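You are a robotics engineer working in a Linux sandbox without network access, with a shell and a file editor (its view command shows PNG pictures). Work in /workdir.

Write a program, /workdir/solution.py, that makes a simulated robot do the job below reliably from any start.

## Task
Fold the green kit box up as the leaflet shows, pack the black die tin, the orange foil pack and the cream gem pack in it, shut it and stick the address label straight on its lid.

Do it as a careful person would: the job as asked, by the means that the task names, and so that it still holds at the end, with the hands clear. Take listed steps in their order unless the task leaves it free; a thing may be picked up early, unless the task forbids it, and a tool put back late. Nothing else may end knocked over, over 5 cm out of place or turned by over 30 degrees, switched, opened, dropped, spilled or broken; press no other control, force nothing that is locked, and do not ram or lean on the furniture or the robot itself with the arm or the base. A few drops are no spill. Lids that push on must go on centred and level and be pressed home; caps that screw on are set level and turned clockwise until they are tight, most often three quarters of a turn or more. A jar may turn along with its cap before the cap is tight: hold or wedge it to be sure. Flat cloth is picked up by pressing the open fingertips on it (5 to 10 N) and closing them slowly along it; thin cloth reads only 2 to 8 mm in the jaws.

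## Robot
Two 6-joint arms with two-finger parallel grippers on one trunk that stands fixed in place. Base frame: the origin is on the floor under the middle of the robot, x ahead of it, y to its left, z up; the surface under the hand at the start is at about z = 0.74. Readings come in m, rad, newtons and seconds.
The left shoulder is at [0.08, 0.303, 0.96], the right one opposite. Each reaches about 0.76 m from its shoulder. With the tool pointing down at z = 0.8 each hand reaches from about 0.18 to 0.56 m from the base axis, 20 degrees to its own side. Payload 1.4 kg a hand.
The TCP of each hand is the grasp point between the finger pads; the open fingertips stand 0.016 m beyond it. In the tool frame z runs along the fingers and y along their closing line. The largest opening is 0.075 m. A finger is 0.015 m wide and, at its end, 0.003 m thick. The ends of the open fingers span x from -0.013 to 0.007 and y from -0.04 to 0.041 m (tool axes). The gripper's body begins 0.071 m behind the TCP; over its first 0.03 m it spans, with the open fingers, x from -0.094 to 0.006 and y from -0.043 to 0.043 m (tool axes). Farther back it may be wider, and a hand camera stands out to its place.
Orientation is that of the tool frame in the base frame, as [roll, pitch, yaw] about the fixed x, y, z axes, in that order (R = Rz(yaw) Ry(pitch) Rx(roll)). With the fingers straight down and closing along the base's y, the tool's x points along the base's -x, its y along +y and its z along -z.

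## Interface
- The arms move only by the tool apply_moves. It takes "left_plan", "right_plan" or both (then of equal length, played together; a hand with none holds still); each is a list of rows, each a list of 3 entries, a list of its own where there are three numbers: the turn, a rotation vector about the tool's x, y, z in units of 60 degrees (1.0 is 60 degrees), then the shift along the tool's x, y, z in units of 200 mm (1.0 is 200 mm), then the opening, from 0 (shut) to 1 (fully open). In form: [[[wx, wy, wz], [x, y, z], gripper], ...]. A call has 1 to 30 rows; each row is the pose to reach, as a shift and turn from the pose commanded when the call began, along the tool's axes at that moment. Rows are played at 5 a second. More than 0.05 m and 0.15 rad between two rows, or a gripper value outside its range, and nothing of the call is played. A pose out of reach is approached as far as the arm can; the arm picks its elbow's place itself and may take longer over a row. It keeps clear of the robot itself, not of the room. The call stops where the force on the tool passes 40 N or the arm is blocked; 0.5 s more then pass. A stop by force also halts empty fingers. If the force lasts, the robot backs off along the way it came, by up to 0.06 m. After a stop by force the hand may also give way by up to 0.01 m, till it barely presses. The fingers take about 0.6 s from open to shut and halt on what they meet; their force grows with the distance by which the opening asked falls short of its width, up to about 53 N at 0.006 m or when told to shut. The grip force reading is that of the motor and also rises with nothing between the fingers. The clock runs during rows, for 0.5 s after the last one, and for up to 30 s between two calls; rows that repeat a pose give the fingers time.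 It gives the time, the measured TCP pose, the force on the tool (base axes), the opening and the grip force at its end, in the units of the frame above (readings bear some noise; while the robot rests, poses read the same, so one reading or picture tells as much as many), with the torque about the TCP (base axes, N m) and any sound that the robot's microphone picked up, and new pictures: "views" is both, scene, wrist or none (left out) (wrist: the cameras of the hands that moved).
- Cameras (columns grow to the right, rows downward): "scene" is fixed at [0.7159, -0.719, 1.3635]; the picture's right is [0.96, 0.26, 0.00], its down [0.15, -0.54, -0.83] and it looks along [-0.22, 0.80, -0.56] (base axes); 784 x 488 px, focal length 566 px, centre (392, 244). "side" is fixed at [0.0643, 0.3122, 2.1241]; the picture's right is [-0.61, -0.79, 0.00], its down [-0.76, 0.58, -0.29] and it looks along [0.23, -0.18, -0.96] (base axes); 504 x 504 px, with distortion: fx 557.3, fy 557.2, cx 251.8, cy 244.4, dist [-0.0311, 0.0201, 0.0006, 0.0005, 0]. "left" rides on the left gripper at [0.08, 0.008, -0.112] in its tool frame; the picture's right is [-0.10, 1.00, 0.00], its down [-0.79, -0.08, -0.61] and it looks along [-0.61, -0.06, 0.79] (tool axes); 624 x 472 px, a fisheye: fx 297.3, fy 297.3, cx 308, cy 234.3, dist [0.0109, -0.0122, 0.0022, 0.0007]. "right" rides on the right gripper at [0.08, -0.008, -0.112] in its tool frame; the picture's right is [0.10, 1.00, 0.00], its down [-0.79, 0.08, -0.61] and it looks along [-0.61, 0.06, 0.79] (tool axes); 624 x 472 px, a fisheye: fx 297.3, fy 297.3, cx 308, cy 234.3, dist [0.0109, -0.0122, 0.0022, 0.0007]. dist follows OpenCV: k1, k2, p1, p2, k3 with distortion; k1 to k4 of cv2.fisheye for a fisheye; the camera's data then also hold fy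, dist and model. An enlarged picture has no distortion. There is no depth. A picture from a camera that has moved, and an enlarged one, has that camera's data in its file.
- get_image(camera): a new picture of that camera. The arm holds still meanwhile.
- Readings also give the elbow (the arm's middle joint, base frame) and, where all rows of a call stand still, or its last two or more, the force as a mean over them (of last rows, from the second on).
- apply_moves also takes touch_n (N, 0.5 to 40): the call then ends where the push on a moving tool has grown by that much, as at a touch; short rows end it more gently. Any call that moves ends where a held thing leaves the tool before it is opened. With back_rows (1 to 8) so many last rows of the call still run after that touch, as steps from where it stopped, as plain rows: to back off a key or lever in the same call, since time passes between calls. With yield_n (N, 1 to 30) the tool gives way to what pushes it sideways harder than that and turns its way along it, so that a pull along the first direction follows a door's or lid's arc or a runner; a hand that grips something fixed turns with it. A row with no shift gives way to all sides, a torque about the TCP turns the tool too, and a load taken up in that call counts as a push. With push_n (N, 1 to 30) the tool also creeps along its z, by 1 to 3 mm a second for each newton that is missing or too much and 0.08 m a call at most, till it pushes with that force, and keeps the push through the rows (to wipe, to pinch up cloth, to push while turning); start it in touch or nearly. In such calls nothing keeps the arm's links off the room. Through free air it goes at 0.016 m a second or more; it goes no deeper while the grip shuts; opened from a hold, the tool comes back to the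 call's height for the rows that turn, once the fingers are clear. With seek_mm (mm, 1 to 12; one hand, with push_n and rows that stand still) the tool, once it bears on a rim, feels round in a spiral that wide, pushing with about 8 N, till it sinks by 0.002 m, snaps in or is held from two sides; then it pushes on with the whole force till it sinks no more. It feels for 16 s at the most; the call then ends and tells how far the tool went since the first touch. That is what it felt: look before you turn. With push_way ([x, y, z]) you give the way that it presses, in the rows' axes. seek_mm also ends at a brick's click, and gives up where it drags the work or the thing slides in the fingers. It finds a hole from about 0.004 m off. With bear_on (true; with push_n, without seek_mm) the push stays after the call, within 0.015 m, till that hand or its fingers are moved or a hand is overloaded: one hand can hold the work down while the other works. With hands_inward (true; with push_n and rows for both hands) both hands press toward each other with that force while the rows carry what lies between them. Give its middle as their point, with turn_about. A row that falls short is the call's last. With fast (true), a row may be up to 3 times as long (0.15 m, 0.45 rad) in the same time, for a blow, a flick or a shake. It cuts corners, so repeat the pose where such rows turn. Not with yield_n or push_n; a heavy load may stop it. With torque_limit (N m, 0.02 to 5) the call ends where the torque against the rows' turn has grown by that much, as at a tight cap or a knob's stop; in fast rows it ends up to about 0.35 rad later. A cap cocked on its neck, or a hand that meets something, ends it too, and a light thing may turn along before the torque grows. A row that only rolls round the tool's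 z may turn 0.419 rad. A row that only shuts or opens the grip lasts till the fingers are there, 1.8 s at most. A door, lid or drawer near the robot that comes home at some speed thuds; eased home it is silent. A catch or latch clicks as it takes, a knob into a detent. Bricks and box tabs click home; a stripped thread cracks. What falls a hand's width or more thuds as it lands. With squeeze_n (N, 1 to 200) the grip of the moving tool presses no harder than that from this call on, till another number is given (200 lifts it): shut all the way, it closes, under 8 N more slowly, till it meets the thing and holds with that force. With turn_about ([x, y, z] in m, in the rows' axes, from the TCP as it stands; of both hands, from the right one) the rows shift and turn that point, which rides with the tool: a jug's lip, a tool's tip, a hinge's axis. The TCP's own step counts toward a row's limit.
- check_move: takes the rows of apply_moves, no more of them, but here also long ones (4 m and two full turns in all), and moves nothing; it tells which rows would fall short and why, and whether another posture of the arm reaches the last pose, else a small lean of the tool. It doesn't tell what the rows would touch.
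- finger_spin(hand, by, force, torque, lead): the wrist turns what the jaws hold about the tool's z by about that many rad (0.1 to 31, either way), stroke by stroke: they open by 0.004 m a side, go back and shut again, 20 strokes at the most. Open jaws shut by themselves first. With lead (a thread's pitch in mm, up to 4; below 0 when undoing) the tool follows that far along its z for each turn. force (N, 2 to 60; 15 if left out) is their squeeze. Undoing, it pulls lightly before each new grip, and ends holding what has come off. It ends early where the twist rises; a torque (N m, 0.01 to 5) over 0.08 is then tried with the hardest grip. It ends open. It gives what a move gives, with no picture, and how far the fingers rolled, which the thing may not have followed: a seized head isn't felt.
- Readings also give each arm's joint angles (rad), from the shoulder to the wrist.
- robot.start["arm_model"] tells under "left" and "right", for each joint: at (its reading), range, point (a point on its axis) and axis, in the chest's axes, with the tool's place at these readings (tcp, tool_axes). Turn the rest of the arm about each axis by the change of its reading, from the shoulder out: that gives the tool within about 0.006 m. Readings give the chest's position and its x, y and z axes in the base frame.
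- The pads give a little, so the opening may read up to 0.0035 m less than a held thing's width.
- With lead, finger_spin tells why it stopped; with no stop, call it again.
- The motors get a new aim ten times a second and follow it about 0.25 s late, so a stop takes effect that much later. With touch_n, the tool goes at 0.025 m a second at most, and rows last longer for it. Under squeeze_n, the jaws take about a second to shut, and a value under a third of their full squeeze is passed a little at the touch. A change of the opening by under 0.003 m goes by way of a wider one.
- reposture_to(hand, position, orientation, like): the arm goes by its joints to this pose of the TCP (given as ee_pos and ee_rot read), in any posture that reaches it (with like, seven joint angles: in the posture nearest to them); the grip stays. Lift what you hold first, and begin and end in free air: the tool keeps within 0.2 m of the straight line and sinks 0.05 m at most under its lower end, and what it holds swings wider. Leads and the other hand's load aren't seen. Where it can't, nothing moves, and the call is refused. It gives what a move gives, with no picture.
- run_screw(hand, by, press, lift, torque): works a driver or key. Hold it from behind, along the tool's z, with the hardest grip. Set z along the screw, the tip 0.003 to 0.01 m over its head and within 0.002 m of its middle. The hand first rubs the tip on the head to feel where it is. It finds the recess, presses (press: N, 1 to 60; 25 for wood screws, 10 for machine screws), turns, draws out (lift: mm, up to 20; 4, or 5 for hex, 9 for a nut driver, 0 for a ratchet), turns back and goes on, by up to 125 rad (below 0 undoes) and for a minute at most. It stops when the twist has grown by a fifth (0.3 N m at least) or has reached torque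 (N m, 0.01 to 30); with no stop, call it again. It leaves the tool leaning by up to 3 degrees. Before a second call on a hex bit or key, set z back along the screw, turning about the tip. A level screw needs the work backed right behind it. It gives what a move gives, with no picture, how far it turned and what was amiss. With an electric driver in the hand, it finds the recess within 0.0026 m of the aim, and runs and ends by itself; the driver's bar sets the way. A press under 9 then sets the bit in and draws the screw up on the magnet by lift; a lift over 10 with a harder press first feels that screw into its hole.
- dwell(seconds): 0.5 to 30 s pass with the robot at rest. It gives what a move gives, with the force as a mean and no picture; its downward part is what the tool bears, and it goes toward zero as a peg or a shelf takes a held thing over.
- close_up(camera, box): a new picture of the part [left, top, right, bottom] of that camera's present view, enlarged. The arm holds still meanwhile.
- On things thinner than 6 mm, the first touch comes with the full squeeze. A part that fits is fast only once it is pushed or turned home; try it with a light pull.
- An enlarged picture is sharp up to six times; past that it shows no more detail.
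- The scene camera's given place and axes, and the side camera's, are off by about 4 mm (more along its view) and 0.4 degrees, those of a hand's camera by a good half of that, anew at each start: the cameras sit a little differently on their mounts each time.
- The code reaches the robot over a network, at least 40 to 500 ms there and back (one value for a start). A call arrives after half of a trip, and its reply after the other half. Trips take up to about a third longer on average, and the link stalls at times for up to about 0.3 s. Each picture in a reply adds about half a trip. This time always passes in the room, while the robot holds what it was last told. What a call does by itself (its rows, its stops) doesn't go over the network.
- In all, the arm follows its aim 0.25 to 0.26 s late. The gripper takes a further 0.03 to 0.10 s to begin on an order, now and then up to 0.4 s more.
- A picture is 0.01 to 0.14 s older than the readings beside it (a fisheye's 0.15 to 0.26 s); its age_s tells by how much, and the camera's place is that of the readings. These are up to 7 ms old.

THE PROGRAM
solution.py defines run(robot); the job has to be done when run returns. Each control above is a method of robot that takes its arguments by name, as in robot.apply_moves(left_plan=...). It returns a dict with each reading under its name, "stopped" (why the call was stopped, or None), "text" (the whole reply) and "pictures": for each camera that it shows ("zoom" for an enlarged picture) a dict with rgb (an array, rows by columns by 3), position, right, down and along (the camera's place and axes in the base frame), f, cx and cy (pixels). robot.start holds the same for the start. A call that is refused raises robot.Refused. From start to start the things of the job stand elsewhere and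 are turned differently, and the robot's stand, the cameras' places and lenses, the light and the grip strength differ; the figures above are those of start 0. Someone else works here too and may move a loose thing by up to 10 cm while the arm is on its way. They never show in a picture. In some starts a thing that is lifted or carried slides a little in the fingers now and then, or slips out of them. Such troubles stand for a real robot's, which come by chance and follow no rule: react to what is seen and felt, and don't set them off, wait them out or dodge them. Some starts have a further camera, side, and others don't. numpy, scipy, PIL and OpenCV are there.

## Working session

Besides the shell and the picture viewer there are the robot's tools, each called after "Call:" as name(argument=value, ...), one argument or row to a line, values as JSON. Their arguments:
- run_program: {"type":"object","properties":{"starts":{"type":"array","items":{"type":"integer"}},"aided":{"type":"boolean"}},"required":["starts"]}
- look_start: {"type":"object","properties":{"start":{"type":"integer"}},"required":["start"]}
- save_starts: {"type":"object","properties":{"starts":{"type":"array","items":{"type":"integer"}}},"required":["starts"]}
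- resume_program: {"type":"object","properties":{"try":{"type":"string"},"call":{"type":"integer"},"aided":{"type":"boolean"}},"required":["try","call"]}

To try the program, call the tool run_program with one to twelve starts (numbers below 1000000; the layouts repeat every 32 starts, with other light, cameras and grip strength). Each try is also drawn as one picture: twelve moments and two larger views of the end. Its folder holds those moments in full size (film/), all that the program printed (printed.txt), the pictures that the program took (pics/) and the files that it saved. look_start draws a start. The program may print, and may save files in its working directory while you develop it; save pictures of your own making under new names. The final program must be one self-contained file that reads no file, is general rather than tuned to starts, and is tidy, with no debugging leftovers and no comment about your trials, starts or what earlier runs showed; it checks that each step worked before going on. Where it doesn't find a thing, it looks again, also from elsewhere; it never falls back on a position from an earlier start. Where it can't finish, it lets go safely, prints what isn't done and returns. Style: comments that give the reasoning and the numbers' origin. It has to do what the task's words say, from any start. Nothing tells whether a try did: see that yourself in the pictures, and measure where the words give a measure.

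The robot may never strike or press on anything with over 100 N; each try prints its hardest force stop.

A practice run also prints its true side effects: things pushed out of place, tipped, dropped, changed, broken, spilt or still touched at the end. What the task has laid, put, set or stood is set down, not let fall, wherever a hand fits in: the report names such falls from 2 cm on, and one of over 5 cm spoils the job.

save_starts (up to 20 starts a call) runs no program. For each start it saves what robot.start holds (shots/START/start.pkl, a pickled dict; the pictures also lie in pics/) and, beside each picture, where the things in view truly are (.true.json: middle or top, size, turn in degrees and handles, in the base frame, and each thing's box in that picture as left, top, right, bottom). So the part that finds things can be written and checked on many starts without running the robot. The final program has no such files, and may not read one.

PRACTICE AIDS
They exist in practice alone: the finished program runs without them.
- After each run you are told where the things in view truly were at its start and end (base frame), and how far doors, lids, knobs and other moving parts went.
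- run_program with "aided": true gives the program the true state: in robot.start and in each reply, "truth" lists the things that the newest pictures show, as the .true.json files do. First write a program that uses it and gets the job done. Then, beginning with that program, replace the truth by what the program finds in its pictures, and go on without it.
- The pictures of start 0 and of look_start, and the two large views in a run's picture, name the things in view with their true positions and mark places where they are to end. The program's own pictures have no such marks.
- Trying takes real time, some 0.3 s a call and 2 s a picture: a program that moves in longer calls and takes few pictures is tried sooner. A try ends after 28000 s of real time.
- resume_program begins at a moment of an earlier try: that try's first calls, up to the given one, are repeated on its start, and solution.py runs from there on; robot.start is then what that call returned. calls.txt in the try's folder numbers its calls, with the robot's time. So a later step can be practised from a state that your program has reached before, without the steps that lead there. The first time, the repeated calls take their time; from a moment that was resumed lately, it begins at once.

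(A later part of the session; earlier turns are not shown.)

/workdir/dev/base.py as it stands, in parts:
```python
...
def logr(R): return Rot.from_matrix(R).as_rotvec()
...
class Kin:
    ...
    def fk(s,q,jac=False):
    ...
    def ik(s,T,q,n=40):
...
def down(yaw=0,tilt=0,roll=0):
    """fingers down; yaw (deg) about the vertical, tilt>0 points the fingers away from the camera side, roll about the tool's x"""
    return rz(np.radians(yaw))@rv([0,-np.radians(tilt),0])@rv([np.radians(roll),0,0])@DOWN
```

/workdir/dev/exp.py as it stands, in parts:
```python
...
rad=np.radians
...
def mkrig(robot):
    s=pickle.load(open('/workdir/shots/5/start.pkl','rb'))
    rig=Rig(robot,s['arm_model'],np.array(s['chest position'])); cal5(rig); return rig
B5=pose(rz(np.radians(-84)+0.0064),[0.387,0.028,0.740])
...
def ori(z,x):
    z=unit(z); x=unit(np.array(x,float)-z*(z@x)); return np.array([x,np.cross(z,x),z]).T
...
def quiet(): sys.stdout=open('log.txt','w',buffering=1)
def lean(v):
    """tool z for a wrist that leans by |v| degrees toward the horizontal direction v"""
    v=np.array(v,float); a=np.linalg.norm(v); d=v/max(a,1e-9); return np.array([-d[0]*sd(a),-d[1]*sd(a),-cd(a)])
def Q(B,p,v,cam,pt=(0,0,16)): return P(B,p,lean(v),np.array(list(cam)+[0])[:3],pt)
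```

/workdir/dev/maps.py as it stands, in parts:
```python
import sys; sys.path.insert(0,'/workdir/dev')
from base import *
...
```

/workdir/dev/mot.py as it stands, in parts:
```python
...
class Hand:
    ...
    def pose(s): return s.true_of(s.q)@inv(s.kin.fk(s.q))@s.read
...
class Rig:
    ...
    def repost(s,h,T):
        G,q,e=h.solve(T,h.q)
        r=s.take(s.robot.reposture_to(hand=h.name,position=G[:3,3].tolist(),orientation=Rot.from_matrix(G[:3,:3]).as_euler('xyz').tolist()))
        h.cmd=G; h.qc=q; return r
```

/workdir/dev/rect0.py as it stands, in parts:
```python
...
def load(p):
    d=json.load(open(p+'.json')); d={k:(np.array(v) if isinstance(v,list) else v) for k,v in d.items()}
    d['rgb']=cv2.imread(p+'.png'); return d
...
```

View /workdir/runs/015_start5/film.png

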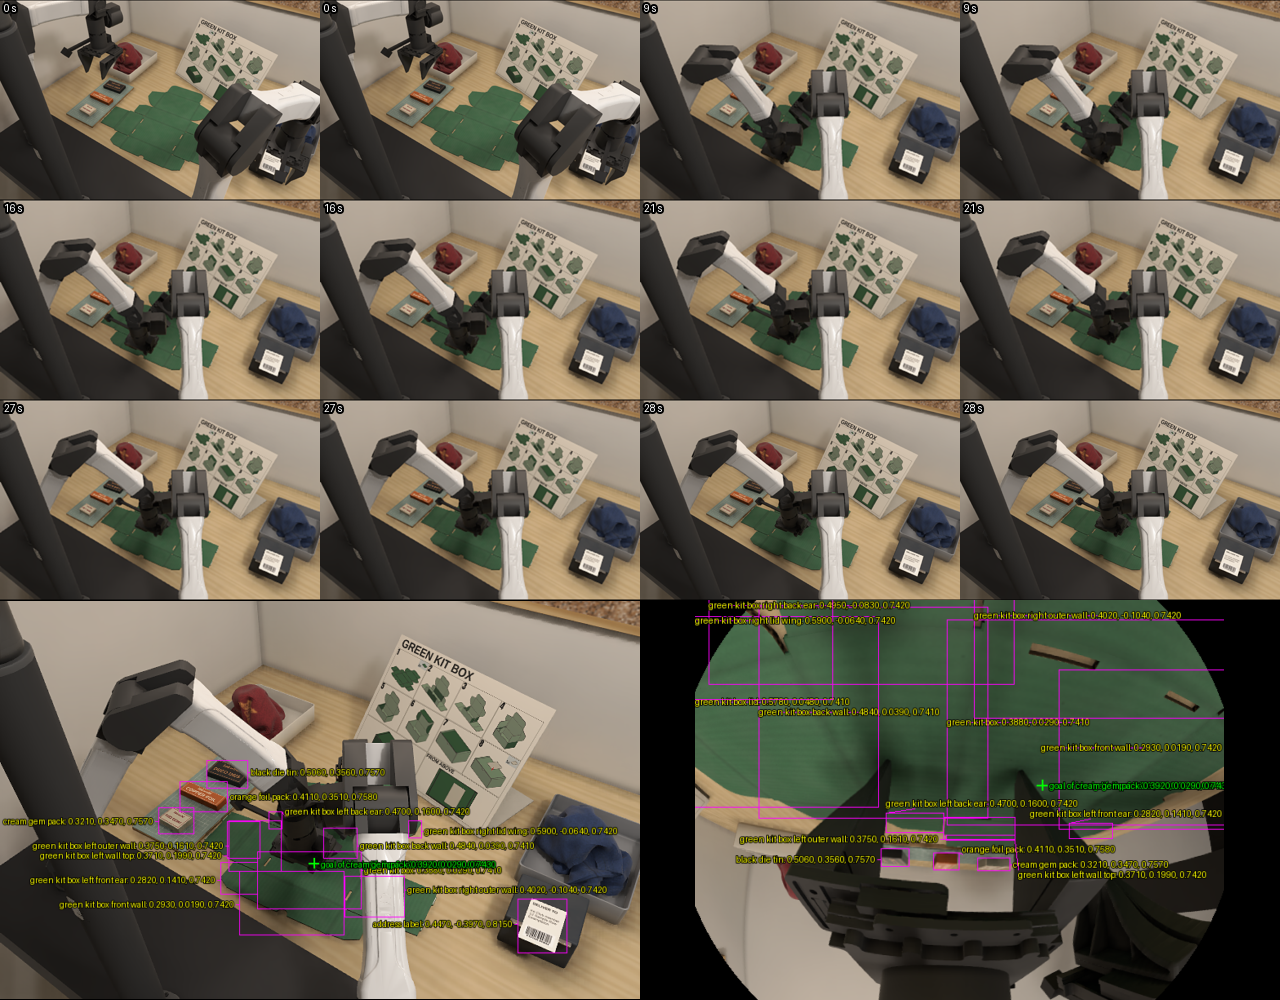

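```bash
cd /workdir; cat > solution.py <<'E'
import sys
sys.path.insert(0,'/workdir/dev')
from exp import *
def run(robot):
    quiet()
    rig=mkrig(robot); L,R=rig.L,rig.R; B=B5
    rig.repost(R,Q(B,(40,0,60),(20,0),(1,0)))
    rig.repost(L,Q(B,(-250,0,100),(-20,0),(-1,0)))
    def rows(h,Ts): return [[(logr((inv(h.cmd)@G)[:3,:3])/np.radians(60)).tolist(),((inv(h.cmd)@G)[:3,3]/0.2).tolist(),1.0] for G in Ts]
    t=time.time()
    r=robot.check_move(left_plan=rows(L,[Q(B,(x,y,60),(-20,0),(-1,0)) for y in (0,50,-60) for x in (-150,-100,-60,-40,-20,0,-150)]))
    print(time.time()-t,{k:v for k,v in r.items() if not k.startswith(('left','right'))})
    r=robot.check_move(left_plan=rows(L,[Q(B,(-150,0,60),(-20,0),(-1,0)),Q(B,(0,0,60),(-20,0),(-1,0))]),right_plan=rows(R,[Q(B,(40,0,60),(20,0),(1,0)),Q(B,(140,0,60),(20,0),(1,0))]))
    print(r['text'])
E
```

```text
(no output)
```

Call:
run_program(
  starts=[5],
)

```text
start 5: the program ran to its end; ended at 4 s after 4 calls; force stops 0; side effects: none; picture: runs/016_start5/film.png
truly, at the start (base frame, m): green kit box middle [0.387, 0.028, 0.741], turned -84.0 degrees; black die tin middle [0.506, 0.355, 0.757], turned -84.0 degrees; green kit box inside top [0.391, 0.028, 0.743], turned -84.0 degrees; orange foil pack middle [0.411, 0.351, 0.758], turned -87.0 degrees; cream gem pack middle [0.321, 0.347, 0.757], turned -91.0 degrees; address label middle [0.447, -0.397, 0.815], turned -86.0 degrees; label feeder middle [0.485, -0.394, 0.777], turned -86.0 degrees; green kit box left inner wall middle [0.365, 0.235, 0.741], turned to 0.0 degrees (shut 90.0, open 0.0); green kit box left wall top middle [0.369, 0.198, 0.741], turned to 0.0 degrees (shut 90.0, open 0.0); green kit box left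 outer wall middle [0.373, 0.16, 0.741], turned to 0.0 degrees (shut 90.0, open 0.0); green kit box left front ear middle [0.28, 0.14, 0.741], turned to -0.0 degrees (shut 90.0, open 0.0); kit goods board middle [0.411, 0.351, 0.744], turned -87.0 degrees; green kit box left back ear middle [0.469, 0.16, 0.741], turned to 0.0 degrees (shut 90.0, open 0.0); green kit box right inner wall middle [0.409, -0.179, 0.741], turned to 0.0 degrees (shut 90.0, open 0.0); green kit box front wall middle [0.292, 0.018, 0.741], turned to 0.0 degrees (shut 90.0, open 0.0); green kit box right wall top middle [0.405, -0.142, 0.741], turned to 0.0 degrees (shut 90.0, open 0.0)
truly, at the end (base frame, m): green kit box middle [0.387, 0.028, 0.741], turned -84.0 degrees; black die tin middle [0.506, 0.355, 0.757], turned -84.0 degrees; green kit box inside top [0.391, 0.028, 0.743], turned -84.0 degrees; orange foil pack middle [0.411, 0.351, 0.758], turned -87.0 degrees; cream gem pack middle [0.321, 0.347, 0.757], turned -91.0 degrees; address label middle [0.447, -0.397, 0.815], turned -86.0 degrees; green kit box right outer wall middle [0.401, -0.104, 0.741], turned to 0.0 degrees (shut 90.0, open 0.0); green kit box left inner wall middle [0.365, 0.235, 0.741], turned to 0.0 degrees (shut 90.0, open 0.0); green kit box back wall middle [0.483, 0.038, 0.741], turned to -0.0 degrees (shut 90.0, open 0.0); green kit box front wall middle [0.292, 0.018, 0.741], turned to 0.0 degrees (shut 90.0, open 0.0); kit goods board middle [0.411, 0.351, 0.744], turned -87.0 degrees; green kit box left wall top middle [0.369, 0.198, 0.741], turned to 0.0 degrees (shut 90.0, open 0.0); green kit box right back ear middle [0.494, -0.084, 0.741], turned to 0.0 degrees (shut 90.0, open 0.0); green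 kit box right front ear middle [0.306, -0.104, 0.741], turned to -0.0 degrees (shut 90.0, open 0.0); green kit box right wall top middle [0.405, -0.142, 0.741], turned to 0.0 degrees (shut 90.0, open 0.0); green kit box left outer wall middle [0.373, 0.16, 0.741], turned to 0.0 degrees (shut 90.0, open 0.0)
truly, parts that move: green kit box left inner wall turns from 90 (shut) to 0 (open) degrees: 0 at the start, 0 to 0 on the way, 0 at the end; green kit box left wall top turns from 90 (shut) to 0 (open) degrees: 0 at the start, 0 to 0 on the way, 0 at the end; green kit box left outer wall turns from 90 (shut) to 0 (open) degrees: 0 at the start, 0 to 0 on the way, 0 at the end; green kit box left front ear turns from 90 (shut) to 0 (open) degrees: -0 at the start, -0 to -0 on the way, -0 at the end; green kit box left back ear turns from 90 (shut) to 0 (open) degrees: 0 at the start, 0 to 0 on the way, 0 at the end; green kit box right inner wall turns from 90 (shut) to 0 (open) degrees: 0 at the start, 0 to 0 on the way, 0 at the end; green kit box front wall turns from 90 (shut) to 0 (open) degrees: 0 at the start, 0 to 0 on the way, 0 at the end; green kit box right wall top turns from 90 (shut) to 0 (open) degrees: 0 at the start, 0 to 0 on the way, 0 at the end
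```

```bash
cd /workdir; d=$(ls -d runs/*|tail -1); cat $d/log.txt
```

```text
1.1719470024108887 {'stopped': None, 'text': 'left hand would fall short: row 3, 4, 5, 6, 7, 12, 13, 19, 20 (row 3: the arm would meet the other arm; short by 0.009 m and 0.0 rad; another posture of the arm reaches the last pose)', 'pictures': {}}
every row is in reach
```

```bash
cd /workdir; cat > solution.py <<'E'
import sys,re
sys.path.insert(0,'/workdir/dev')
from exp import *
def run(robot):
    quiet()
    rig=mkrig(robot); L,R=rig.L,rig.R; L.cal*=0; R.cal*=0; I=np.eye(4)
    rig.repost(R,pose(down(0,10),[0.38,-0.25,0.9])); rig.repost(L,pose(down(0,10),[0.38,0.25,0.9]))
    def rows(h,Ts): return [[(logr((inv(h.cmd)@G)[:3,:3])/np.radians(60)).tolist(),((inv(h.cmd)@G)[:3,3]/0.2).tolist(),1.0] for G in Ts]
    g=np.random.default_rng(0); out=[]; t0=time.time()
    def rnd(h,p,wide=100):
        while True:
            az=np.arctan2(*(h.kin.pt[0,:2]-p[:2])[::-1])+rad(g.uniform(-wide,wide)); a=g.uniform(-15,60); c=np.arctan2(*(h.kin.pt[0,:2]-p[:2])[::-1])+rad(g.uniform(-110,110))
            z=lean([a*np.cos(az),a*np.sin(az)]); Rm=rv(np.cross([0,0,-1],z)/max(1e-9,np.sin(rad(abs(a))))*rad(abs(a)))@ori([0,0,-1],[np.cos(c),np.sin(c),0])
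            T=pose(Rm,p); q,e=h.kin.ik(T,h.qc)
            if e<1e-4 and abs(q[5])<1.95: return T,q
    def sh(T,d): return pose(None,d)@T
    def parse(t):
        m=re.findall(r'(left|right) hand would fall short: row ([\d, ]+) \(row (\d+): ([^;]*); short by ([\d.]+) m and ([\d.]+) rad',t); return m
    while time.time()-t0<420:
        if len(out)%4:
            c=np.array([g.uniform(0.28,0.45),g.uniform(-0.12,0.12),g.uniform(0.77,0.88)])
            A,qa=rnd(L,c+g.uniform(-1,1,3)*[0.07,0.02,0.03]+[0,0.04,0]); Bm,qb=rnd(R,c+g.uniform(-1,1,3)*[0.07,0.02,0.03]-[0,0.04,0]); d=np.array([0,0.5,0]); far=0.3; kind='arm'
        else:
            A,qa=rnd(L,np.array([g.uniform(0.17,0.24),g.uniform(-0.08,0.3),g.uniform(0.76,0.95)])); Bm=R.cmd; d=np.array([1.,0,0]); far=0.15; kind='body'
        e=d*[0,-1,0]; s=0; rec=[]
        for it in range(4):
            try: r=robot.check_move(left_plan=rows(L,[sh(A,d*far),sh(A,d*s)]),right_plan=rows(R,[sh(Bm,e*far),sh(Bm,e*s)]))
            except robot.Refused as x: print(x); break
            m=parse(r['text']); rec.append((kind,sh(A,d*s),sh(Bm,e*s),m))
            if any(x[2]=='1' for x in m): break
            if not m:
                if it==0 or it==3 or s==0: break
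                s-=0.012; continue
            k=max(float(x[4]) for x in m)
            if k<0.012 or 'meet' not in str(m): break
            s+=k-0.004
        out.append(rec)
        if len(out)<12: print([x[3] for x in rec],time.time()-t0)
    print(len(out)); pickle.dump(out,open('col.pkl','wb'))
E
```

```text
(no output)
```

Call:
run_program(
  starts=[5],
  aided=true,
)

```text
start 5: the program ran to its end; ended at 267 s after 577 calls; force stops 0; side effects: none; picture: runs/017_start5/film.png
truly, at the start (base frame, m): green kit box middle [0.387, 0.028, 0.741], turned -84.0 degrees; black die tin middle [0.506, 0.355, 0.757], turned -84.0 degrees; green kit box inside top [0.391, 0.028, 0.743], turned -84.0 degrees; orange foil pack middle [0.411, 0.351, 0.758], turned -87.0 degrees; cream gem pack middle [0.321, 0.347, 0.757], turned -91.0 degrees; address label middle [0.447, -0.397, 0.815], turned -86.0 degrees; label feeder middle [0.485, -0.394, 0.777], turned -86.0 degrees; green kit box left inner wall middle [0.365, 0.235, 0.741], turned to 0.0 degrees (shut 90.0, open 0.0); green kit box left wall top middle [0.369, 0.198, 0.741], turned to 0.0 degrees (shut 90.0, open 0.0); green kit box left outer wall middle [0.373, 0.16, 0.741], turned to 0.0 degrees (shut 90.0, open 0.0); green kit box left front ear middle [0.28, 0.14, 0.741], turned to -0.0 degrees (shut 90.0, open 0.0); kit goods board middle [0.411, 0.351, 0.744], turned -87.0 degrees; green kit box left back ear middle [0.469, 0.16, 0.741], turned to 0.0 degrees (shut 90.0, open 0.0); green kit box right inner wall middle [0.409, -0.179, 0.741], turned to 0.0 degrees (shut 90.0, open 0.0); green kit box front wall middle [0.292, 0.018, 0.741], turned to 0.0 degrees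 (shut 90.0, open 0.0); green kit box right wall top middle [0.405, -0.142, 0.741], turned to 0.0 degrees (shut 90.0, open 0.0)
truly, at the end (base frame, m): green kit box middle [0.387, 0.028, 0.741], turned -84.0 degrees; black die tin middle [0.506, 0.355, 0.757], turned -84.0 degrees; green kit box inside top [0.391, 0.028, 0.743], turned -84.0 degrees; orange foil pack middle [0.411, 0.351, 0.758], turned -87.0 degrees; cream gem pack middle [0.321, 0.347, 0.757], turned -91.0 degrees; address label middle [0.447, -0.397, 0.815], turned -86.0 degrees; green kit box left inner wall middle [0.365, 0.235, 0.741], turned to 0.0 degrees (shut 90.0, open 0.0); green kit box left wall top middle [0.369, 0.198, 0.741], turned to 0.0 degrees (shut 90.0, open 0.0); green kit box right inner wall middle [0.409, -0.179, 0.741], turned to 0.0 degrees (shut 90.0, open 0.0); green kit box left outer wall middle [0.373, 0.16, 0.741], turned to 0.0 degrees (shut 90.0, open 0.0); kit goods board middle [0.411, 0.351, 0.744], turned -87.0 degrees; green kit box right wall top middle [0.405, -0.142, 0.741], turned to 0.0 degrees (shut 90.0, open 0.0); green kit box left back ear middle [0.469, 0.16, 0.741], turned to 0.0 degrees (shut 90.0, open 0.0); green kit box left front ear middle [0.28, 0.14, 0.741], turned to -0.0 degrees (shut 90.0, open 0.0); green kit box right outer wall middle [0.401, -0.104, 0.741], turned to 0.0 degrees (shut 90.0, open 0.0); label feeder middle [0.485, -0.394, 0.777], turned -86.0 degrees
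truly, parts that move: green kit box left inner wall turns from 90 (shut) to 0 (open) degrees: 0 at the start, 0 to 0 on the way, 0 at the end; green kit box left wall top turns from 90 (shut) to 0 (open) degrees: 0 at the start, 0 to 0 on the way, 0 at the end; green kit box left outer wall turns from 90 (shut) to 0 (open) degrees: 0 at the start, 0 to 0 on the way, 0 at the end; green kit box left front ear turns from 90 (shut) to 0 (open) degrees: -0 at the start, -0 to -0 on the way, -0 at the end; green kit box left back ear turns from 90 (shut) to 0 (open) degrees: 0 at the start, 0 to 0 on the way, 0 at the end; green kit box right inner wall turns from 90 (shut) to 0 (open) degrees: 0 at the start, 0 to 0 on the way, 0 at the end; green kit box front wall turns from 90 (shut) to 0 (open) degrees: 0 at the start, 0 to 0 on the way, 0 at the end; green kit box right wall top turns from 90 (shut) to 0 (open) degrees: 0 at the start, 0 to 0 on the way, 0 at the end
```

```bash
cd /workdir; d=$(ls -d runs/*|tail -1); cat $d/log.txt|cut -c1-600
```

```text
[[('left', '1', '1', 'joint 4 at its end (1 is at the shoulder)', '0.027', '0.122')]] 0.565197229385376
[[]] 1.2548577785491943
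[[('left', '2', '2', 'the arm would meet the other arm', '0.03', '0.0'), ('right', '2', '2', 'the arm would meet the other arm', '0.032', '0.0')], [('left', '2', '2', 'the arm would meet the other arm', '0.023', '0.0'), ('right', '2', '2', 'the arm would meet the other arm', '0.022', '0.0')], [('left', '2', '2', 'the arm would meet the other arm', '0.015', '0.0'), ('right', '2', '2', 'the arm would meet the other arm', '0.011', '0.0')], []] 3.9841551780700684
[[('left', '2', '2', 'the arm would meet the other arm', '0.024', '0.0'), ('right', '2', '2', 'the arm would meet the other arm', '0.019', '0.0')], [('left', '2', '2', 'the arm would meet the other arm', '0.013', '0.0'), ('right', '2', '2', 'the arm would meet the other arm', '0.011', '0.0')], [], [('left', '2', '2', 'the arm would meet the other arm', '0.017', '0.0'), ('right', '2', '2', 'the arm would meet the other arm', '0.01', '0.0')]] 7.492337465286255
[[('left', '2', '2', "the arm would meet the robot's body", '0.013', '0.0')], [('left', '2', '2', "the arm would meet the robot's body", '0.005', '0.0')]] 8.86505389213562
[[('right', '1, 2', '1', 'joint 3 at its end (1 is at the shoulder)', '0.015', '0.105')]] 9.597898006439209
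[[('left', '2', '2', 'the arm would meet the other arm', '0.023', '0.0'), ('right', '2', '2', 'the arm would meet the other arm', '0.021', '0.0')], [('left', '2', '2', 'the arm would meet the other arm', '0.013', '0.0'), ('right', '2', '2', 'the arm would meet the other arm', '0.012', '0.0')], [], [('left', '2', '2', 'the arm would meet the other arm', '0.016', '0.0'), ('right', '2', '2', 'the arm would meet the other arm', '0.012', '0.0')]] 12.573819160461426
[[]] 13.922586917877197
[[('left', '1, 2', '1', 'joint 4 at its end (1 is at the shoulder)', '0.036', '0.209')]] 14.46851134300232
[[]] 15.13323163986206
[[]] 15.76052737236023
279
```

```bash
cd /workdir; cat > dev/colfit.py <<'E'
import sys; sys.path.insert(0,'/workdir/dev')
from mot import *
from scipy.optimize import least_squares
s=pickle.load(open('shots/5/start.pkl','rb')); K={h:Kin(s['arm_model'][h],np.array(s['chest position'])) for h in ('left','right')}
D=pickle.load(open('runs/017_start5/col.pkl','rb'))
A=[];Bd=[]
q0=np.array([0,0.2,1.6,1.3,1.57,0])
def fr(h,T):
    q,e=K[h].ik(T,q0,80); F,J,P=K[h].fk(q,True); return P,F,e
for rec in D:
    for kind,Ta,Tb,m in rec:
        if any(x[2]=='1' for x in m): continue
        if m and not all('meet' in x[3] for x in m): continue
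        a=fr('left',Ta); b=fr('right',Tb)
        if a[2]>1e-3 or b[2]>1e-3: continue
        pen=sum(float(x[4]) for x in m)
        if kind=='arm' and not any('body' in x[3] for x in m): A.append((a,b,pen))
        elif kind=='body' and not any('other' in x[3] for x in m): Bd.append((a,pen))
print(len(A),sum(a[2]>0 for a in A),len(Bd),sum(a[1]>0 for a in Bd))
TOOL=np.array([[0,0,0,12],[-15,25,-40,22],[-15,-25,-40,22],[-60,25,-70,28],[-60,-25,-70,28],[-20,25,-80,28],[-20,-25,-80,28],[-44,0,-125,38],[-44,0,-166,40],[40,0,-125,12],[92,0,-126,24]],float)
ARM=np.array([45,50,40,38,38,42,40.])
def balls(P,F,x):
    t=TOOL+x[:TOOL.size].reshape(-1,4); r=ARM+x[TOOL.size:TOOL.size+7]
    c=np.einsum('nij,kj->nki',F[:,:3,:3],t[:,:3]/1000)+F[:,None,:3,3]
    w=[P[:,2]]+[P[:,2]+(P[:,3]-P[:,2])*u for u in (.25,.5,.75,1)]+[(P[:,3]+F[:,:3,:3]@np.array([-.044,0,-.166])+F[:,:3,3])/2]
    return np.concatenate([c,np.stack(w,1)],1),np.r_[t[:,3],r[1:]]/1000
PA,FA,PB,FB=[np.array([a[i][j] for a in A]) for i in (0,1) for j in (0,1)]; pen=np.array([a[2] for a in A])
PC,FC=[np.array([a[0][j] for a in Bd]) for j in (0,1)]; penb=np.array([a[1] for a in Bd])
def dist(x):
    a,r=balls(PA,FA,x); b,_=balls(PB,FB,x); d=np.linalg.norm(a[:,:,None]-b[:,None],axis=-1)-r[:,None]-r
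    return d.reshape(len(d),-1)
def distb(x):
    a,r=balls(PC,FC,x); y=x[-3:]/1000
    dx=a[...,0]-(0.12+y[0]); dz=np.abs(a[...,2]-(0.87+y[1]))-(0.02+y[2])
    return np.hypot(np.maximum(dx,0),np.maximum(dz,0))+np.minimum(np.maximum(dx,dz),0)-r
def res(d,p):
    d=d.min(1)*1000; p=p*1000
    return np.where(p>0,np.maximum(0,d+0.3*p)+0.5*np.maximum(0,-d-p-3),np.maximum(0,-d-2))
f=lambda x: np.r_[res(dist(x),pen),res(distb(x),penb),x[:-3]*0.25,x[-3:]*0.05]
r=least_squares(f,np.zeros(TOOL.size+10),loss='soft_l1',f_scale=3,max_nfev=60); x=r.x
print((TOOL+x[:TOOL.size].reshape(-1,4)).round(),(ARM+x[TOOL.size:-3]).round(),x[-3:])
for d,p in ((dist(x),pen),(distb(x),penb)):
    m=d.min(1)*1000; print('col: worst',np.sort(m[p>0])[-8:].round(),'free: worst',np.sort(m[p==0])[:8].round())
n=17;k=dist(x).argmin(1)[pen>0]; print(np.bincount(np.r_[k//n,k%n],minlength=n)); print(np.bincount(distb(x).argmin(1)[penb>0],minlength=n))
E
python dev/colfit.py
```

```text
448 293 94 53
[[  20.  -28.  -12.   24.]
 [  -3.   35.  -24.   18.]
 [ -10.  -21.  -34.   23.]
 [ -82.   34.  -82.   14.]
 [ -80.  -30.  -58.   11.]
 [  -9.    2.  -83.   17.]
 [ -27.  -21.  -79.   30.]
 [ -47.  -39. -128.   34.]
 [ -53.   15. -183.   52.]
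 [  23.  -19. -124.   14.]
 [  95.    1. -105.   13.]] [45. 50. 40. 34. 64. 50. 32.] [53.4723  2.5776 -6.0962]
col: worst [ 8.  9. 10. 10. 12. 14. 14. 17.] free: worst [-82. -68. -64. -61. -59. -53. -50. -47.]
col: worst [ 2.  2.  3.  5.  9.  9. 15. 21.] free: worst [-21. -15. -15. -11.  -8.  -8.  -6.  -5.]
[ 12  10   6  46  21   3  26  90 226  15  36   0   0   0  33  61   1]
[ 4  2 11  0  7  0  7  8  0  2 10  0  0  0  0  2  0]
```

```bash
cd /workdir; cat >> dev/colfit.py <<'E'
for xx in (x*0,):
    d=dist(xx); m=d.min(1)*1000
    for i in np.argsort(np.where(pen==0,m,1e3))[:40]:
        k=d[i].argmin(); print(i,round(m[i]),k//n,k%n,end=' | ')
    print()
    for i in np.argsort(np.where(pen>0,-m,1e3))[:40]:
        k=d[i].argmin(); print(i,round(m[i]),k//n,k%n,round(pen[i]*1000),end=' | ')
    print(np.c_[np.arange(len(m)),m,pen*1000][:60].round().T)
E
python dev/colfit.py | tail -n +17
```

```text
226 -66 15 15 | 97 -48 4 3 | 54 -48 15 15 | 267 -44 10 7 | 90 -41 10 7 | 178 -40 7 3 | 96 -39 4 3 | 367 -38 6 10 | 139 -36 8 10 | 389 -36 10 8 | 23 -35 16 10 | 248 -34 4 4 | 48 -33 1 3 | 160 -33 3 1 | 359 -32 3 3 | 370 -32 8 9 | 347 -31 4 1 | 146 -30 4 4 | 217 -30 3 5 | 117 -27 3 4 | 394 -27 4 10 | 287 -27 3 3 | 244 -27 10 7 | 274 -26 8 8 | 352 -24 4 4 | 403 -22 15 8 | 100 -22 4 7 | 333 -21 10 3 | 411 -20 16 8 | 408 -20 7 10 | 239 -19 3 3 | 358 -18 4 1 | 346 -18 7 10 | 212 -18 3 10 | 349 -18 10 7 | 11 -17 10 7 | 211 -16 5 4 | 78 -16 4 10 | 181 -16 0 3 | 185 -16 15 7 | 
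439 54 2 8 12 | 200 50 0 8 28 | 126 46 16 15 33 | 72 42 16 4 32 | 189 41 15 15 26 | 27 41 0 3 28 | 438 40 2 8 32 | 125 36 16 15 27 | 300 35 6 8 28 | 65 33 4 10 26 | 280 32 15 16 31 | 199 28 10 15 52 | 431 28 10 7 28 | 155 28 16 15 28 | 364 27 4 3 30 | 279 25 15 16 24 | 71 24 16 4 42 | 336 23 3 7 41 | 81 23 3 1 40 | 429 23 10 7 38 | 434 22 4 1 5 | 363 22 7 3 23 | 31 21 6 5 27 | 384 21 15 15 23 | 356 21 15 16 26 | 188 20 15 15 45 | 163 19 3 1 7 | 26 19 0 3 51 | 104 17 4 3 55 | 121 17 4 5 26 | 3 17 4 5 26 | 49 16 10 9 83 | 18 16 3 4 28 | 433 15 4 3 12 | 203 15 10 7 33 | 51 14 10 7 43 | 437 14 2 7 67 | 177 13 3 8 32 | 299 13 6 8 53 | 428 13 10 7 42 | [[  0.   1.   2.   3.   4.   5.   6.   7.   8.   9.  10.  11.  12.  13.  14.  15.  16.  17.  18.  19.  20.  21.  22.  23.  24.  25.  26.  27.  28.  29.  30.  31.  32.  33.  34.  35.  36.  37.  38.
   39.  40.  41.  42.  43.  44.  45.  46.  47.  48.  49.  50.  51.  52.  53.  54.  55.  56.  57.  58.  59.]
 [ 27. -22.  -1.  17.  27. -15. -10.  -8. -10. -25. -22. -17. -23.  85.  24.  67. -30.  -3.  16.  25. -39. -30. -44. -35.   3.  -6.  19.  41.  52. -17.   5.  21.  31.  64. -41. -31. -23.  -7. -10.
  -23. -15.  -3. -14.  19. -71. -34.  -4.   6. -33.  16.  11.  14.  21. -46. -48. -53. -19.  -5. -20.  -8.]
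 [  0.  62.  45.  26.   0.  43.  24.   0.  27.  44.  25.   0.  28.   0.   0.   0.  98.  53.  28.   0. 124.  65.  35.   0.   0.  63.  51.  28.   0.  63.  48.  27.   0.   0.  42.  27.  32.   0.  10.
   23.  29.   0.  29.   0. 123.  64.  27.  25.   0.  83.  46.  43.   0. 162.   0. 100.  50.   7.  31.   0.]]
```

```bash
cd /workdir; sed -i 's/pen=sum(float(x\[4\]) for x in m)/pen=max([float(x[4]) for x in m]+[0])/; s/np.maximum(0,d+0.3\*p)+0.5\*np.maximum(0,-d-p-3),np.maximum(0,-d-2)/np.maximum(0,d+0.5*p)+0.7*np.maximum(0,-d-p),np.maximum(0,-d-4)/; s/for xx in (x\*0,)/for xx in (x,)/' dev/colfit.py; sed -i "s/; x=r.x$/; x=r.x; x=least_squares(f,x,loss='cauchy',f_scale=4,max_nfev=80).x/; s/x\[:-3\]\*0.25/x[:-3]*0.12/" dev/colfit.py; python dev/colfit.py | cut -c1-900 | head -20
```

```text
448 293 94 53
[[  48.   -9.   -6.    8.]
 [ -22.   44.  -54.   15.]
 [   2.  -31.  -51.   36.]
 [-110.   50.  -90.   15.]
 [ -99.  -47.  -82.   14.]
 [ -11.   17. -116.   26.]
 [ -44.  -65.  -95.   18.]
 [ -66.  -18. -154.   25.]
 [ -75.   29. -190.   29.]
 [  28.  -18. -123.   24.]
 [ 112.   30. -134.   14.]] [45. 50. 40. 49. 63. 36.  7.] [ 26.7445 -13.6165  33.5498]
col: worst [ 4.  6.  6.  7.  8. 15. 16. 20.] free: worst [-53. -36. -35. -35. -34. -34. -32. -29.]
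col: worst [-0. -0.  1.  1.  5.  6.  9. 16.] free: worst [-26. -25. -16. -11.  -9.  -6.  -5.  -5.]
[  2  31  55  64  26  47  57  62 105  29  26   0   0   1  43  38   0]
[ 4  0 12  0 11  0 10  0  0  7  9  0  0  0  0  0  0]
226 -53 15 15 | 411 -36 15 8 | 370 -35 8 9 | 54 -35 15 15 | 403 -34 14 8 | 274 -34 8 7 | 100 -32 14 14 | 410 -29 15 8 | 7 -27 2 10 | 417 -25 14 8 | 102 -24 8 8 | 211 -24 9 2 | 389 -23 2 2 | 97 -22 15 15 | 23 -21 8 10 | 24 -18 4 1 | 347 -18 6 5 | 142 -18 2 3 | 425 -18 8 10 | 76 -17 7 3 | 374 -17 4 2 | 367 -16 6 9 | 244 -15 10 7 | 96 -15 8 7 | 196 -14 7 10 | 257 -12 9 3 | 217 -12 2 1 | 306 -12 9 1 | 112 -11 6 4 | 129 -10 6 1 | 333 -10 9 4 | 150 -10 2 5 | 84 -9 2 1 | 393 -9 6 6 | 11 -9 9 7 | 41 -9 7 3 | 185 -9 15 5 | 391 -9 6 6 | 248 -9 6 7 | 346 -8 7 10 | 
336 20 1 6 22 | 126 16 8 8 21 | 439 15 2 8 12 | 50 8 10 7 24 | 125 7 8 8 14 | 3 6 6 5 15 | 340 6 14 8 25 | 438 4 2 8 21 | 110 3 6 1 15 | 121 3 6 5 15 | 155 3 3 6 18 | 344 3 8 3 16 | 280 2 8 8 21 | 335 2 1 6 24 | 17 1 3 9 30 | 203 1 9 4 22 | 338 1 14 8 22 | 177 1 3 15 22 | 250 0 5 3 27 | 72 0 8 4 20 | 18 0 3 6 16 | 434 0 6 1 5 | 171 0 6 5 17 | 210 -1 3 8 11 | 300 -1 2 4 18 | 288 -2 5 5 43 | 36 -2 2 1 21 | 415 -2 10 10 11 | 262 -2 8 8 16 | 180 -3 6 5 4 | 109 -3 2 1 27 | 279 -3 8 8 12 | 51 -3 10 7 22 | 68 -3 4 6 6 | 188 -3 3 4 25 | 384 -3 6 6 13 | 31 -4 6 1 16 | 221 -4 6 5 16 | 209 -5 3 8 16 | 176 -5 3 15 13 | [[  0.   1.   2.   3.   4.   5.   6.   7.   8.   9.  10.  11.  12.  13.  14.  15.  16.  17.  18.  19.  20.  21.  22.  23.  24.  25.  26.  27.  28.  29.  30.  31.  32.  33.  34.  35.  36.  37.  38.
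   39.  40.  41.  42.  43.  44.  45.  46.  47.  48.  49.  50.  51.  52.  53.  54.  55.  56.  57.  58.  59.]
 [ 51. -28. -11.   6.  11. -21. -21. -27. -19. -15. -13.  -9. -14.  87.  13.  36. -22.   1.  -0.  -5. -28. -16. -11. -21. -18. -30. -15. -13.  -6. -22. -10.  -4.   4.  34. -16.  -9.  -2.  -5. -23.
```

```bash
cd /workdir; cat > solution.py <<'E'
import sys,re
sys.path.insert(0,'/workdir/dev')
from exp import *
def run(robot):
    quiet()
    rig=mkrig(robot); L,R=rig.L,rig.R; L.cal*=0; R.cal*=0; I=np.eye(4)
    rig.repost(L,pose(down(0,10),[0.36,0.36,0.9]))
    def rows(h,Ts): return [[(logr((inv(h.cmd)@G)[:3,:3])/np.radians(60)).tolist(),((inv(h.cmd)@G)[:3,3]/0.2).tolist(),1.0] for G in Ts]
    g=np.random.default_rng(1); out=[]; t0=time.time()
    def sh(T,d): return pose(None,d)@T
    def rnd(h,p,wide=80):
        for _ in range(300):
            az=np.arctan2(*(h.kin.pt[0,:2]-p[:2])[::-1])+rad(g.uniform(-wide,wide)); a=g.uniform(-10,50); c=np.arctan2(*(h.kin.pt[0,:2]-p[:2])[::-1])+rad(g.uniform(-100,100))
            z=lean([a*np.cos(az),a*np.sin(az)]); Rm=rv(np.cross([0,0,-1],z)/max(1e-9,np.sin(rad(abs(a))))*rad(abs(a)))@ori([0,0,-1],[np.cos(c),np.sin(c),0])
            T=pose(Rm,p); q,e=h.kin.ik(T,h.qc)
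            if e<1e-4 and abs(q[5])<1.95 and (h is R or h.kin.ik(sh(T,[0,0.2,0]),q)[1]<1e-4): return T,q
    while time.time()-t0<900:
        c=np.array([g.uniform(0.32,0.42),g.uniform(-0.08,0.04),g.uniform(0.80,0.84)])
        try: rig.repost(R,rnd(R,c)[0])
        except robot.Refused: continue
        for j in range(14):
            a=rnd(L,c+g.uniform(-1,1,3)*[0.09,0.03,0.05]+[0,0.04,0.01])
            if a is None: continue
            A=a[0]; d=np.array([0,1.,0]); s=0
            for it in range(3):
                t=robot.check_move(left_plan=rows(L,[sh(A,d*0.2),sh(A,d*s)]))['text']
                out.append((R.q.copy(),sh(A,d*s),a[1],t))
                m=re.search(r'row (\d+): .*short by ([\d.]+)',t)
                if not m or m[1]=='1' or 'other arm' not in t or float(m[2])<0.016: break
                s+=float(m[2])-0.008
    print(len(out)); pickle.dump(out,open('col.pkl','wb'))
E
```

```text
(no output)
```

Call:
run_program(
  starts=[5],
  aided=true,
)

```text
start 5: the program ran to its end; ended at 690 s after 1354 calls; force stops 0; side effects: none; picture: runs/018_start5/film.png
truly, at the start (base frame, m): green kit box middle [0.387, 0.028, 0.741], turned -84.0 degrees; black die tin middle [0.506, 0.355, 0.757], turned -84.0 degrees; green kit box inside top [0.391, 0.028, 0.743], turned -84.0 degrees; orange foil pack middle [0.411, 0.351, 0.758], turned -87.0 degrees; cream gem pack middle [0.321, 0.347, 0.757], turned -91.0 degrees; address label middle [0.447, -0.397, 0.815], turned -86.0 degrees; label feeder middle [0.485, -0.394, 0.777], turned -86.0 degrees; green kit box left inner wall middle [0.365, 0.235, 0.741], turned to 0.0 degrees (shut 90.0, open 0.0); green kit box left wall top middle [0.369, 0.198, 0.741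], turned to 0.0 degrees (shut 90.0, open 0.0); green kit box left outer wall middle [0.373, 0.16, 0.741], turned to 0.0 degrees (shut 90.0, open 0.0); green kit box left front ear middle [0.28, 0.14, 0.741], turned to -0.0 degrees (shut 90.0, open 0.0); kit goods board middle [0.411, 0.351, 0.744], turned -87.0 degrees; green kit box left back ear middle [0.469, 0.16, 0.741], turned to 0.0 degrees (shut 90.0, open 0.0); green kit box right inner wall middle [0.409, -0.179, 0.741], turned to 0.0 degrees (shut 90.0, open 0.0); green kit box front wall middle [0.292, 0.018, 0.741], turned to 0.0 degrees (shut 90.0, open 0.0); green kit box right wall top middle [0.405, -0.142, 0.741], turned to 0.0 degrees (shut 90.0, open 0.0)
truly, at the end (base frame, m): green kit box middle [0.388, 0.026, 0.742], turned -84.0 degrees; black die tin middle [0.506, 0.355, 0.757], turned -84.0 degrees; green kit box inside top [0.392, 0.026, 0.743], turned -84.0 degrees; orange foil pack middle [0.411, 0.351, 0.758], turned -87.0 degrees; cream gem pack middle [0.321, 0.347, 0.757], turned -91.0 degrees; address label middle [0.447, -0.397, 0.815], turned -86.0 degrees; green kit box right outer wall middle [0.403, -0.106, 0.742], turned to 0.3 degrees (shut 90.0, open 0.0); green kit box right wall top middle [0.407, -0.144, 0.742], turned to -0.0 degrees (shut 90.0, open 0.0); green kit box right front ear middle [0.308, -0.106, 0.742], turned to 0.0 degrees (shut 90.0, open 0.0); green kit box right back ear middle [0.496, -0.085, 0.742], turned to 0.0 degrees (shut 90.0, open 0.0); green kit box front wall middle [0.293, 0.015, 0.742], turned to 0.2 degrees (shut 90.0, open 0.0); green kit box back wall middle [0.484, 0.037, 0.742], turned to -0.1 degrees (shut 90.0, open 0.0); kit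 goods board middle [0.411, 0.351, 0.744], turned -87.0 degrees; green kit box right inner wall middle [0.411, -0.181, 0.742], turned to -0.0 degrees (shut 90.0, open 0.0); green kit box left inner wall middle [0.365, 0.233, 0.742], turned to -0.0 degrees (shut 90.0, open 0.0); green kit box right lid wing middle [0.591, -0.065, 0.742], turned to 0.0 degrees (shut 90.0, open 0.0)
truly, parts that move: green kit box left inner wall turns from 90 (shut) to 0 (open) degrees: 0 at the start, 0 to 0 on the way, -0 at the end; green kit box left wall top turns from 90 (shut) to 0 (open) degrees: 0 at the start, 0 to 0 on the way, -0 at the end; green kit box left outer wall turns from 90 (shut) to 0 (open) degrees: 0 at the start, 0 to 0 on the way, 0 at the end; green kit box left front ear turns from 90 (shut) to 0 (open) degrees: -0 at the start, -0 to 0.1 on the way, 0.1 at the end; green kit box left back ear turns from 90 (shut) to 0 (open) degrees: 0 at the start, 0 to 0 on the way, 0 at the end; green kit box right inner wall turns from 90 (shut) to 0 (open) degrees: 0 at the start, 0 to 0 on the way, -0 at the end; green kit box front wall turns from 90 (shut) to 0 (open) degrees: 0 at the start, 0 to 0.2 on the way, 0.2 at the end; green kit box right wall top turns from 90 (shut) to 0 (open) degrees: 0 at the start, 0 to 0 on the way, -0 at the end
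```

```bash
cd /workdir; d=$(ls -d runs/*|tail -1); cat $d/log.txt|cut -c1-600; python - <<'E'
import pickle,re,collections
D=pickle.load(open('runs/018_start5/col.pkl','rb'))
for k,v in collections.Counter(re.sub(r'\d\.\d+','N',d[3]) for d in D).most_common(20): print(v,k)
E
```

```text
1297
221 left hand would fall short: row 2 (row 2: the arm would meet the other arm; short by N m and N rad; no clear posture reaches the last pose from here; it does with the tool turned by [-N, N, -N] rad about the base axes)
221 every row is in reach
197 left hand would fall short: row 2 (row 2: the arm would meet the other arm; short by N m and N rad; no clear posture reaches the last pose from here; it does with the tool turned by [-N, -N, N] rad about the base axes)
190 left hand would fall short: row 2 (row 2: the arm would meet the other arm; short by N m and N rad; no clear posture reaches the last pose from here; it does with the tool turned by [-N, -N, -N] rad about the base axes)
171 left hand would fall short: row 2 (row 2: the arm would meet the other arm; short by N m and N rad; no clear posture reaches the last pose from here)
99 left hand would fall short: row 2 (row 2: the arm would meet the other arm; short by N m and N rad; no clear posture reaches the last pose from here; it does with the tool turned by [N, -N, N] rad about the base axes)
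82 left hand would fall short: row 2 (row 2: the arm would meet the other arm; short by N m and N rad; no clear posture reaches the last pose from here; it does with the tool turned by [-N, N, N] rad about the base axes)
27 left hand would fall short: row 2 (row 2: the arm would meet the other arm; short by N m and N rad; no clear posture reaches the last pose from here; it does with the tool turned by [N, -N, -N] rad about the base axes)
26 left hand would fall short: row 2 (row 2: the arm would meet the other arm; short by N m and N rad; no clear posture reaches the last pose from here; it does with the tool turned by [N, N, N] rad about the base axes)
21 left hand would fall short: row 2 (row 2: the arm would meet the other arm; short by N m and N rad; no clear posture reaches the last pose from here; it does with the tool turned by [N, N, -N] rad about the base axes)
18 left hand would fall short: row 2 (row 2: the arm would meet the other arm; short by N m and N rad; another posture of the arm reaches the last pose)
13 left hand would fall short: row 1, 2 (row 1: the arm would meet the other arm; short by N m and N rad; no clear posture reaches the last pose from here)
4 left hand would fall short: row 1, 2 (row 1: the arm would meet the robot's body; short by N m and N rad; no clear posture reaches the last pose from here)
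2 left hand would fall short: row 1, 2 (row 1: the arm would meet the robot's body; short by N m and N rad; no clear posture reaches the last pose from here; it does with the tool turned by [N, -N, N] rad about the base axes)
1 left hand would fall short: row 1, 2 (row 1: the arm would meet the other arm; short by N m and N rad; no clear posture reaches the last pose from here; it does with the tool turned by [-N, N, -N] rad about the base axes)
1 left hand would fall short: row 2 (row 2: the arm would meet the robot's body; short by N m and N rad; another posture of the arm reaches the last pose)
1 left hand would fall short: row 1, 2 (row 1: the arm would meet the other arm; short by N m and N rad; no clear posture reaches the last pose from here; it does with the tool turned by [-N, -N, -N] rad about the base axes)
1 left hand would fall short: row 1, 2 (row 1: the arm would meet the robot's body; short by N m and N rad; no clear posture reaches the last pose from here; it does with the tool turned by [-N, N, -N] rad about the base axes)
1 left hand would fall short: row 1, 2 (row 1: the arm would meet the other arm; short by N m and N rad; no clear posture reaches the last pose from here; it does with the tool turned by [-N, N, N] rad about the base axes)
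```

```bash
cd /workdir; cat > dev/colfit.py <<'E'
import sys,re; sys.path.insert(0,'/workdir/dev')
from mot import *
from scipy.optimize import least_squares
s=pickle.load(open('shots/5/start.pkl','rb')); K={h:Kin(s['arm_model'][h],np.array(s['chest position'])) for h in ('left','right')}
D=pickle.load(open('runs/018_start5/col.pkl','rb')); A=[]
for qr,T,q,t in D:
    if 'row 1' in t or 'body' in t: continue
    m=re.search(r'short by ([\d.]+)',t); q,e=K['left'].ik(T,q)
    F,J,P=K['left'].fk(q,True); G,J,Q=K['right'].fk(qr,True); A.append((P,F,Q,G,float(m[1]) if m else 0))
PA,FA,PB,FB,pen=[np.array([a[i] for a in A]) for i in range(5)]
# symmetric in y
TOOL=np.array([[0,38,5,15],[-10,38,-25,20],[-10,35,-55,25],[-50,38,-50,22],[-80,30,-75,28],[-15,30,-85,28],[-44,10,-120,42],[-44,5,-160,45],[30,0,-125,20],[60,0,-125,20],[92,5,-126,28]],float)
ARM=np.array([50,45,45,45,48,45.])
def balls(P,F,x):
    t=TOOL+x[:TOOL.size].reshape(-1,4); r=ARM+x[TOOL.size:]; t=np.vstack([t,t*[1,-1,1,1]])
    c=np.einsum('nij,kj->nki',F[:,:3,:3],t[:,:3]/1000)+F[:,None,:3,3]
    w=[P[:,2]+(P[:,3]-P[:,2])*u for u in (.25,.5,.7,.85,1)]+[(P[:,3]+F[:,:3,:3]@np.array([-.044,0,-.166])+F[:,:3,3])/2]
    return np.concatenate([c,np.stack(w,1)],1),np.r_[t[:,3],r]/1000
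def dist(x):
    a,r=balls(PA,FA,x); b,_=balls(PB,FB,x)
    d=np.sqrt(np.maximum((a*a).sum(-1)[:,:,None]+(b*b).sum(-1)[:,None]-2*a@b.transpose(0,2,1),0))-r[:,None]-r
    return d.reshape(len(d),-1)
def res(d,p):
    d=d.min(1)*1000; p=p*1000
    return np.where(p>0,(np.maximum(0,d+0.6*p)+0.7*np.maximum(0,-d-p))*np.minimum(1,20/np.maximum(p,1)),np.maximum(0,-d-4))
f=lambda x: np.r_[res(dist(x),pen),x*0.1]
x=least_squares(f,np.zeros(TOOL.size+6),loss='soft_l1',f_scale=3,max_nfev=50).x
print((TOOL+x[:TOOL.size].reshape(-1,4)).round(),(ARM+x[TOOL.size:]).round())
d=dist(x); m=d.min(1)*1000; print('col: worst',np.sort(m[pen>0])[-20:].round(),'free: worst',np.sort(m[pen==0])[:20].round())
n=28;k=d.argmin(1)[pen>0]; print(np.bincount(np.r_[k//n,k%n],minlength=n))
k=(pen>0)&(pen<0.016); print(k.sum(),np.percentile(m[k]+pen[k]*1000,[5,25,50,75,95]))
E
python dev/colfit.py
```

```text
[[ -12.   61.   22.   13.]
 [ -23.   93.   -4.   10.]
 [  -1.   64.  -48.   12.]
 [ -61.   54.  -49.    9.]
 [ -97.   31.  -87.   15.]
 [ -18.   37. -100.   11.]
 [ -43.   11. -116.    9.]
 [ -53.   12. -188.   58.]
 [  20.  -18. -113.    8.]
 [  23.   -2. -167.   12.]
 [ 136.   13. -126.   -2.]] [16. 16. 45. 70. 68. 43.]
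col: worst [ 7.  8.  8.  9.  9.  9. 10. 10. 10. 12. 13. 13. 13. 13. 14. 14. 14. 15. 21. 40.] free: worst [-41. -40. -23. -23. -23. -21. -19. -19. -19. -18. -15. -15. -14. -13. -12. -12. -12. -11. -11. -11.]
[ 16  12  31  16 107  21   4 427  24  33  24  23  17  32  45 138  14   4 418  12  17  32   3   0   4 221 409   0]
539 [-14.0543  -4.2385   0.8044   5.049   12.3351]
```

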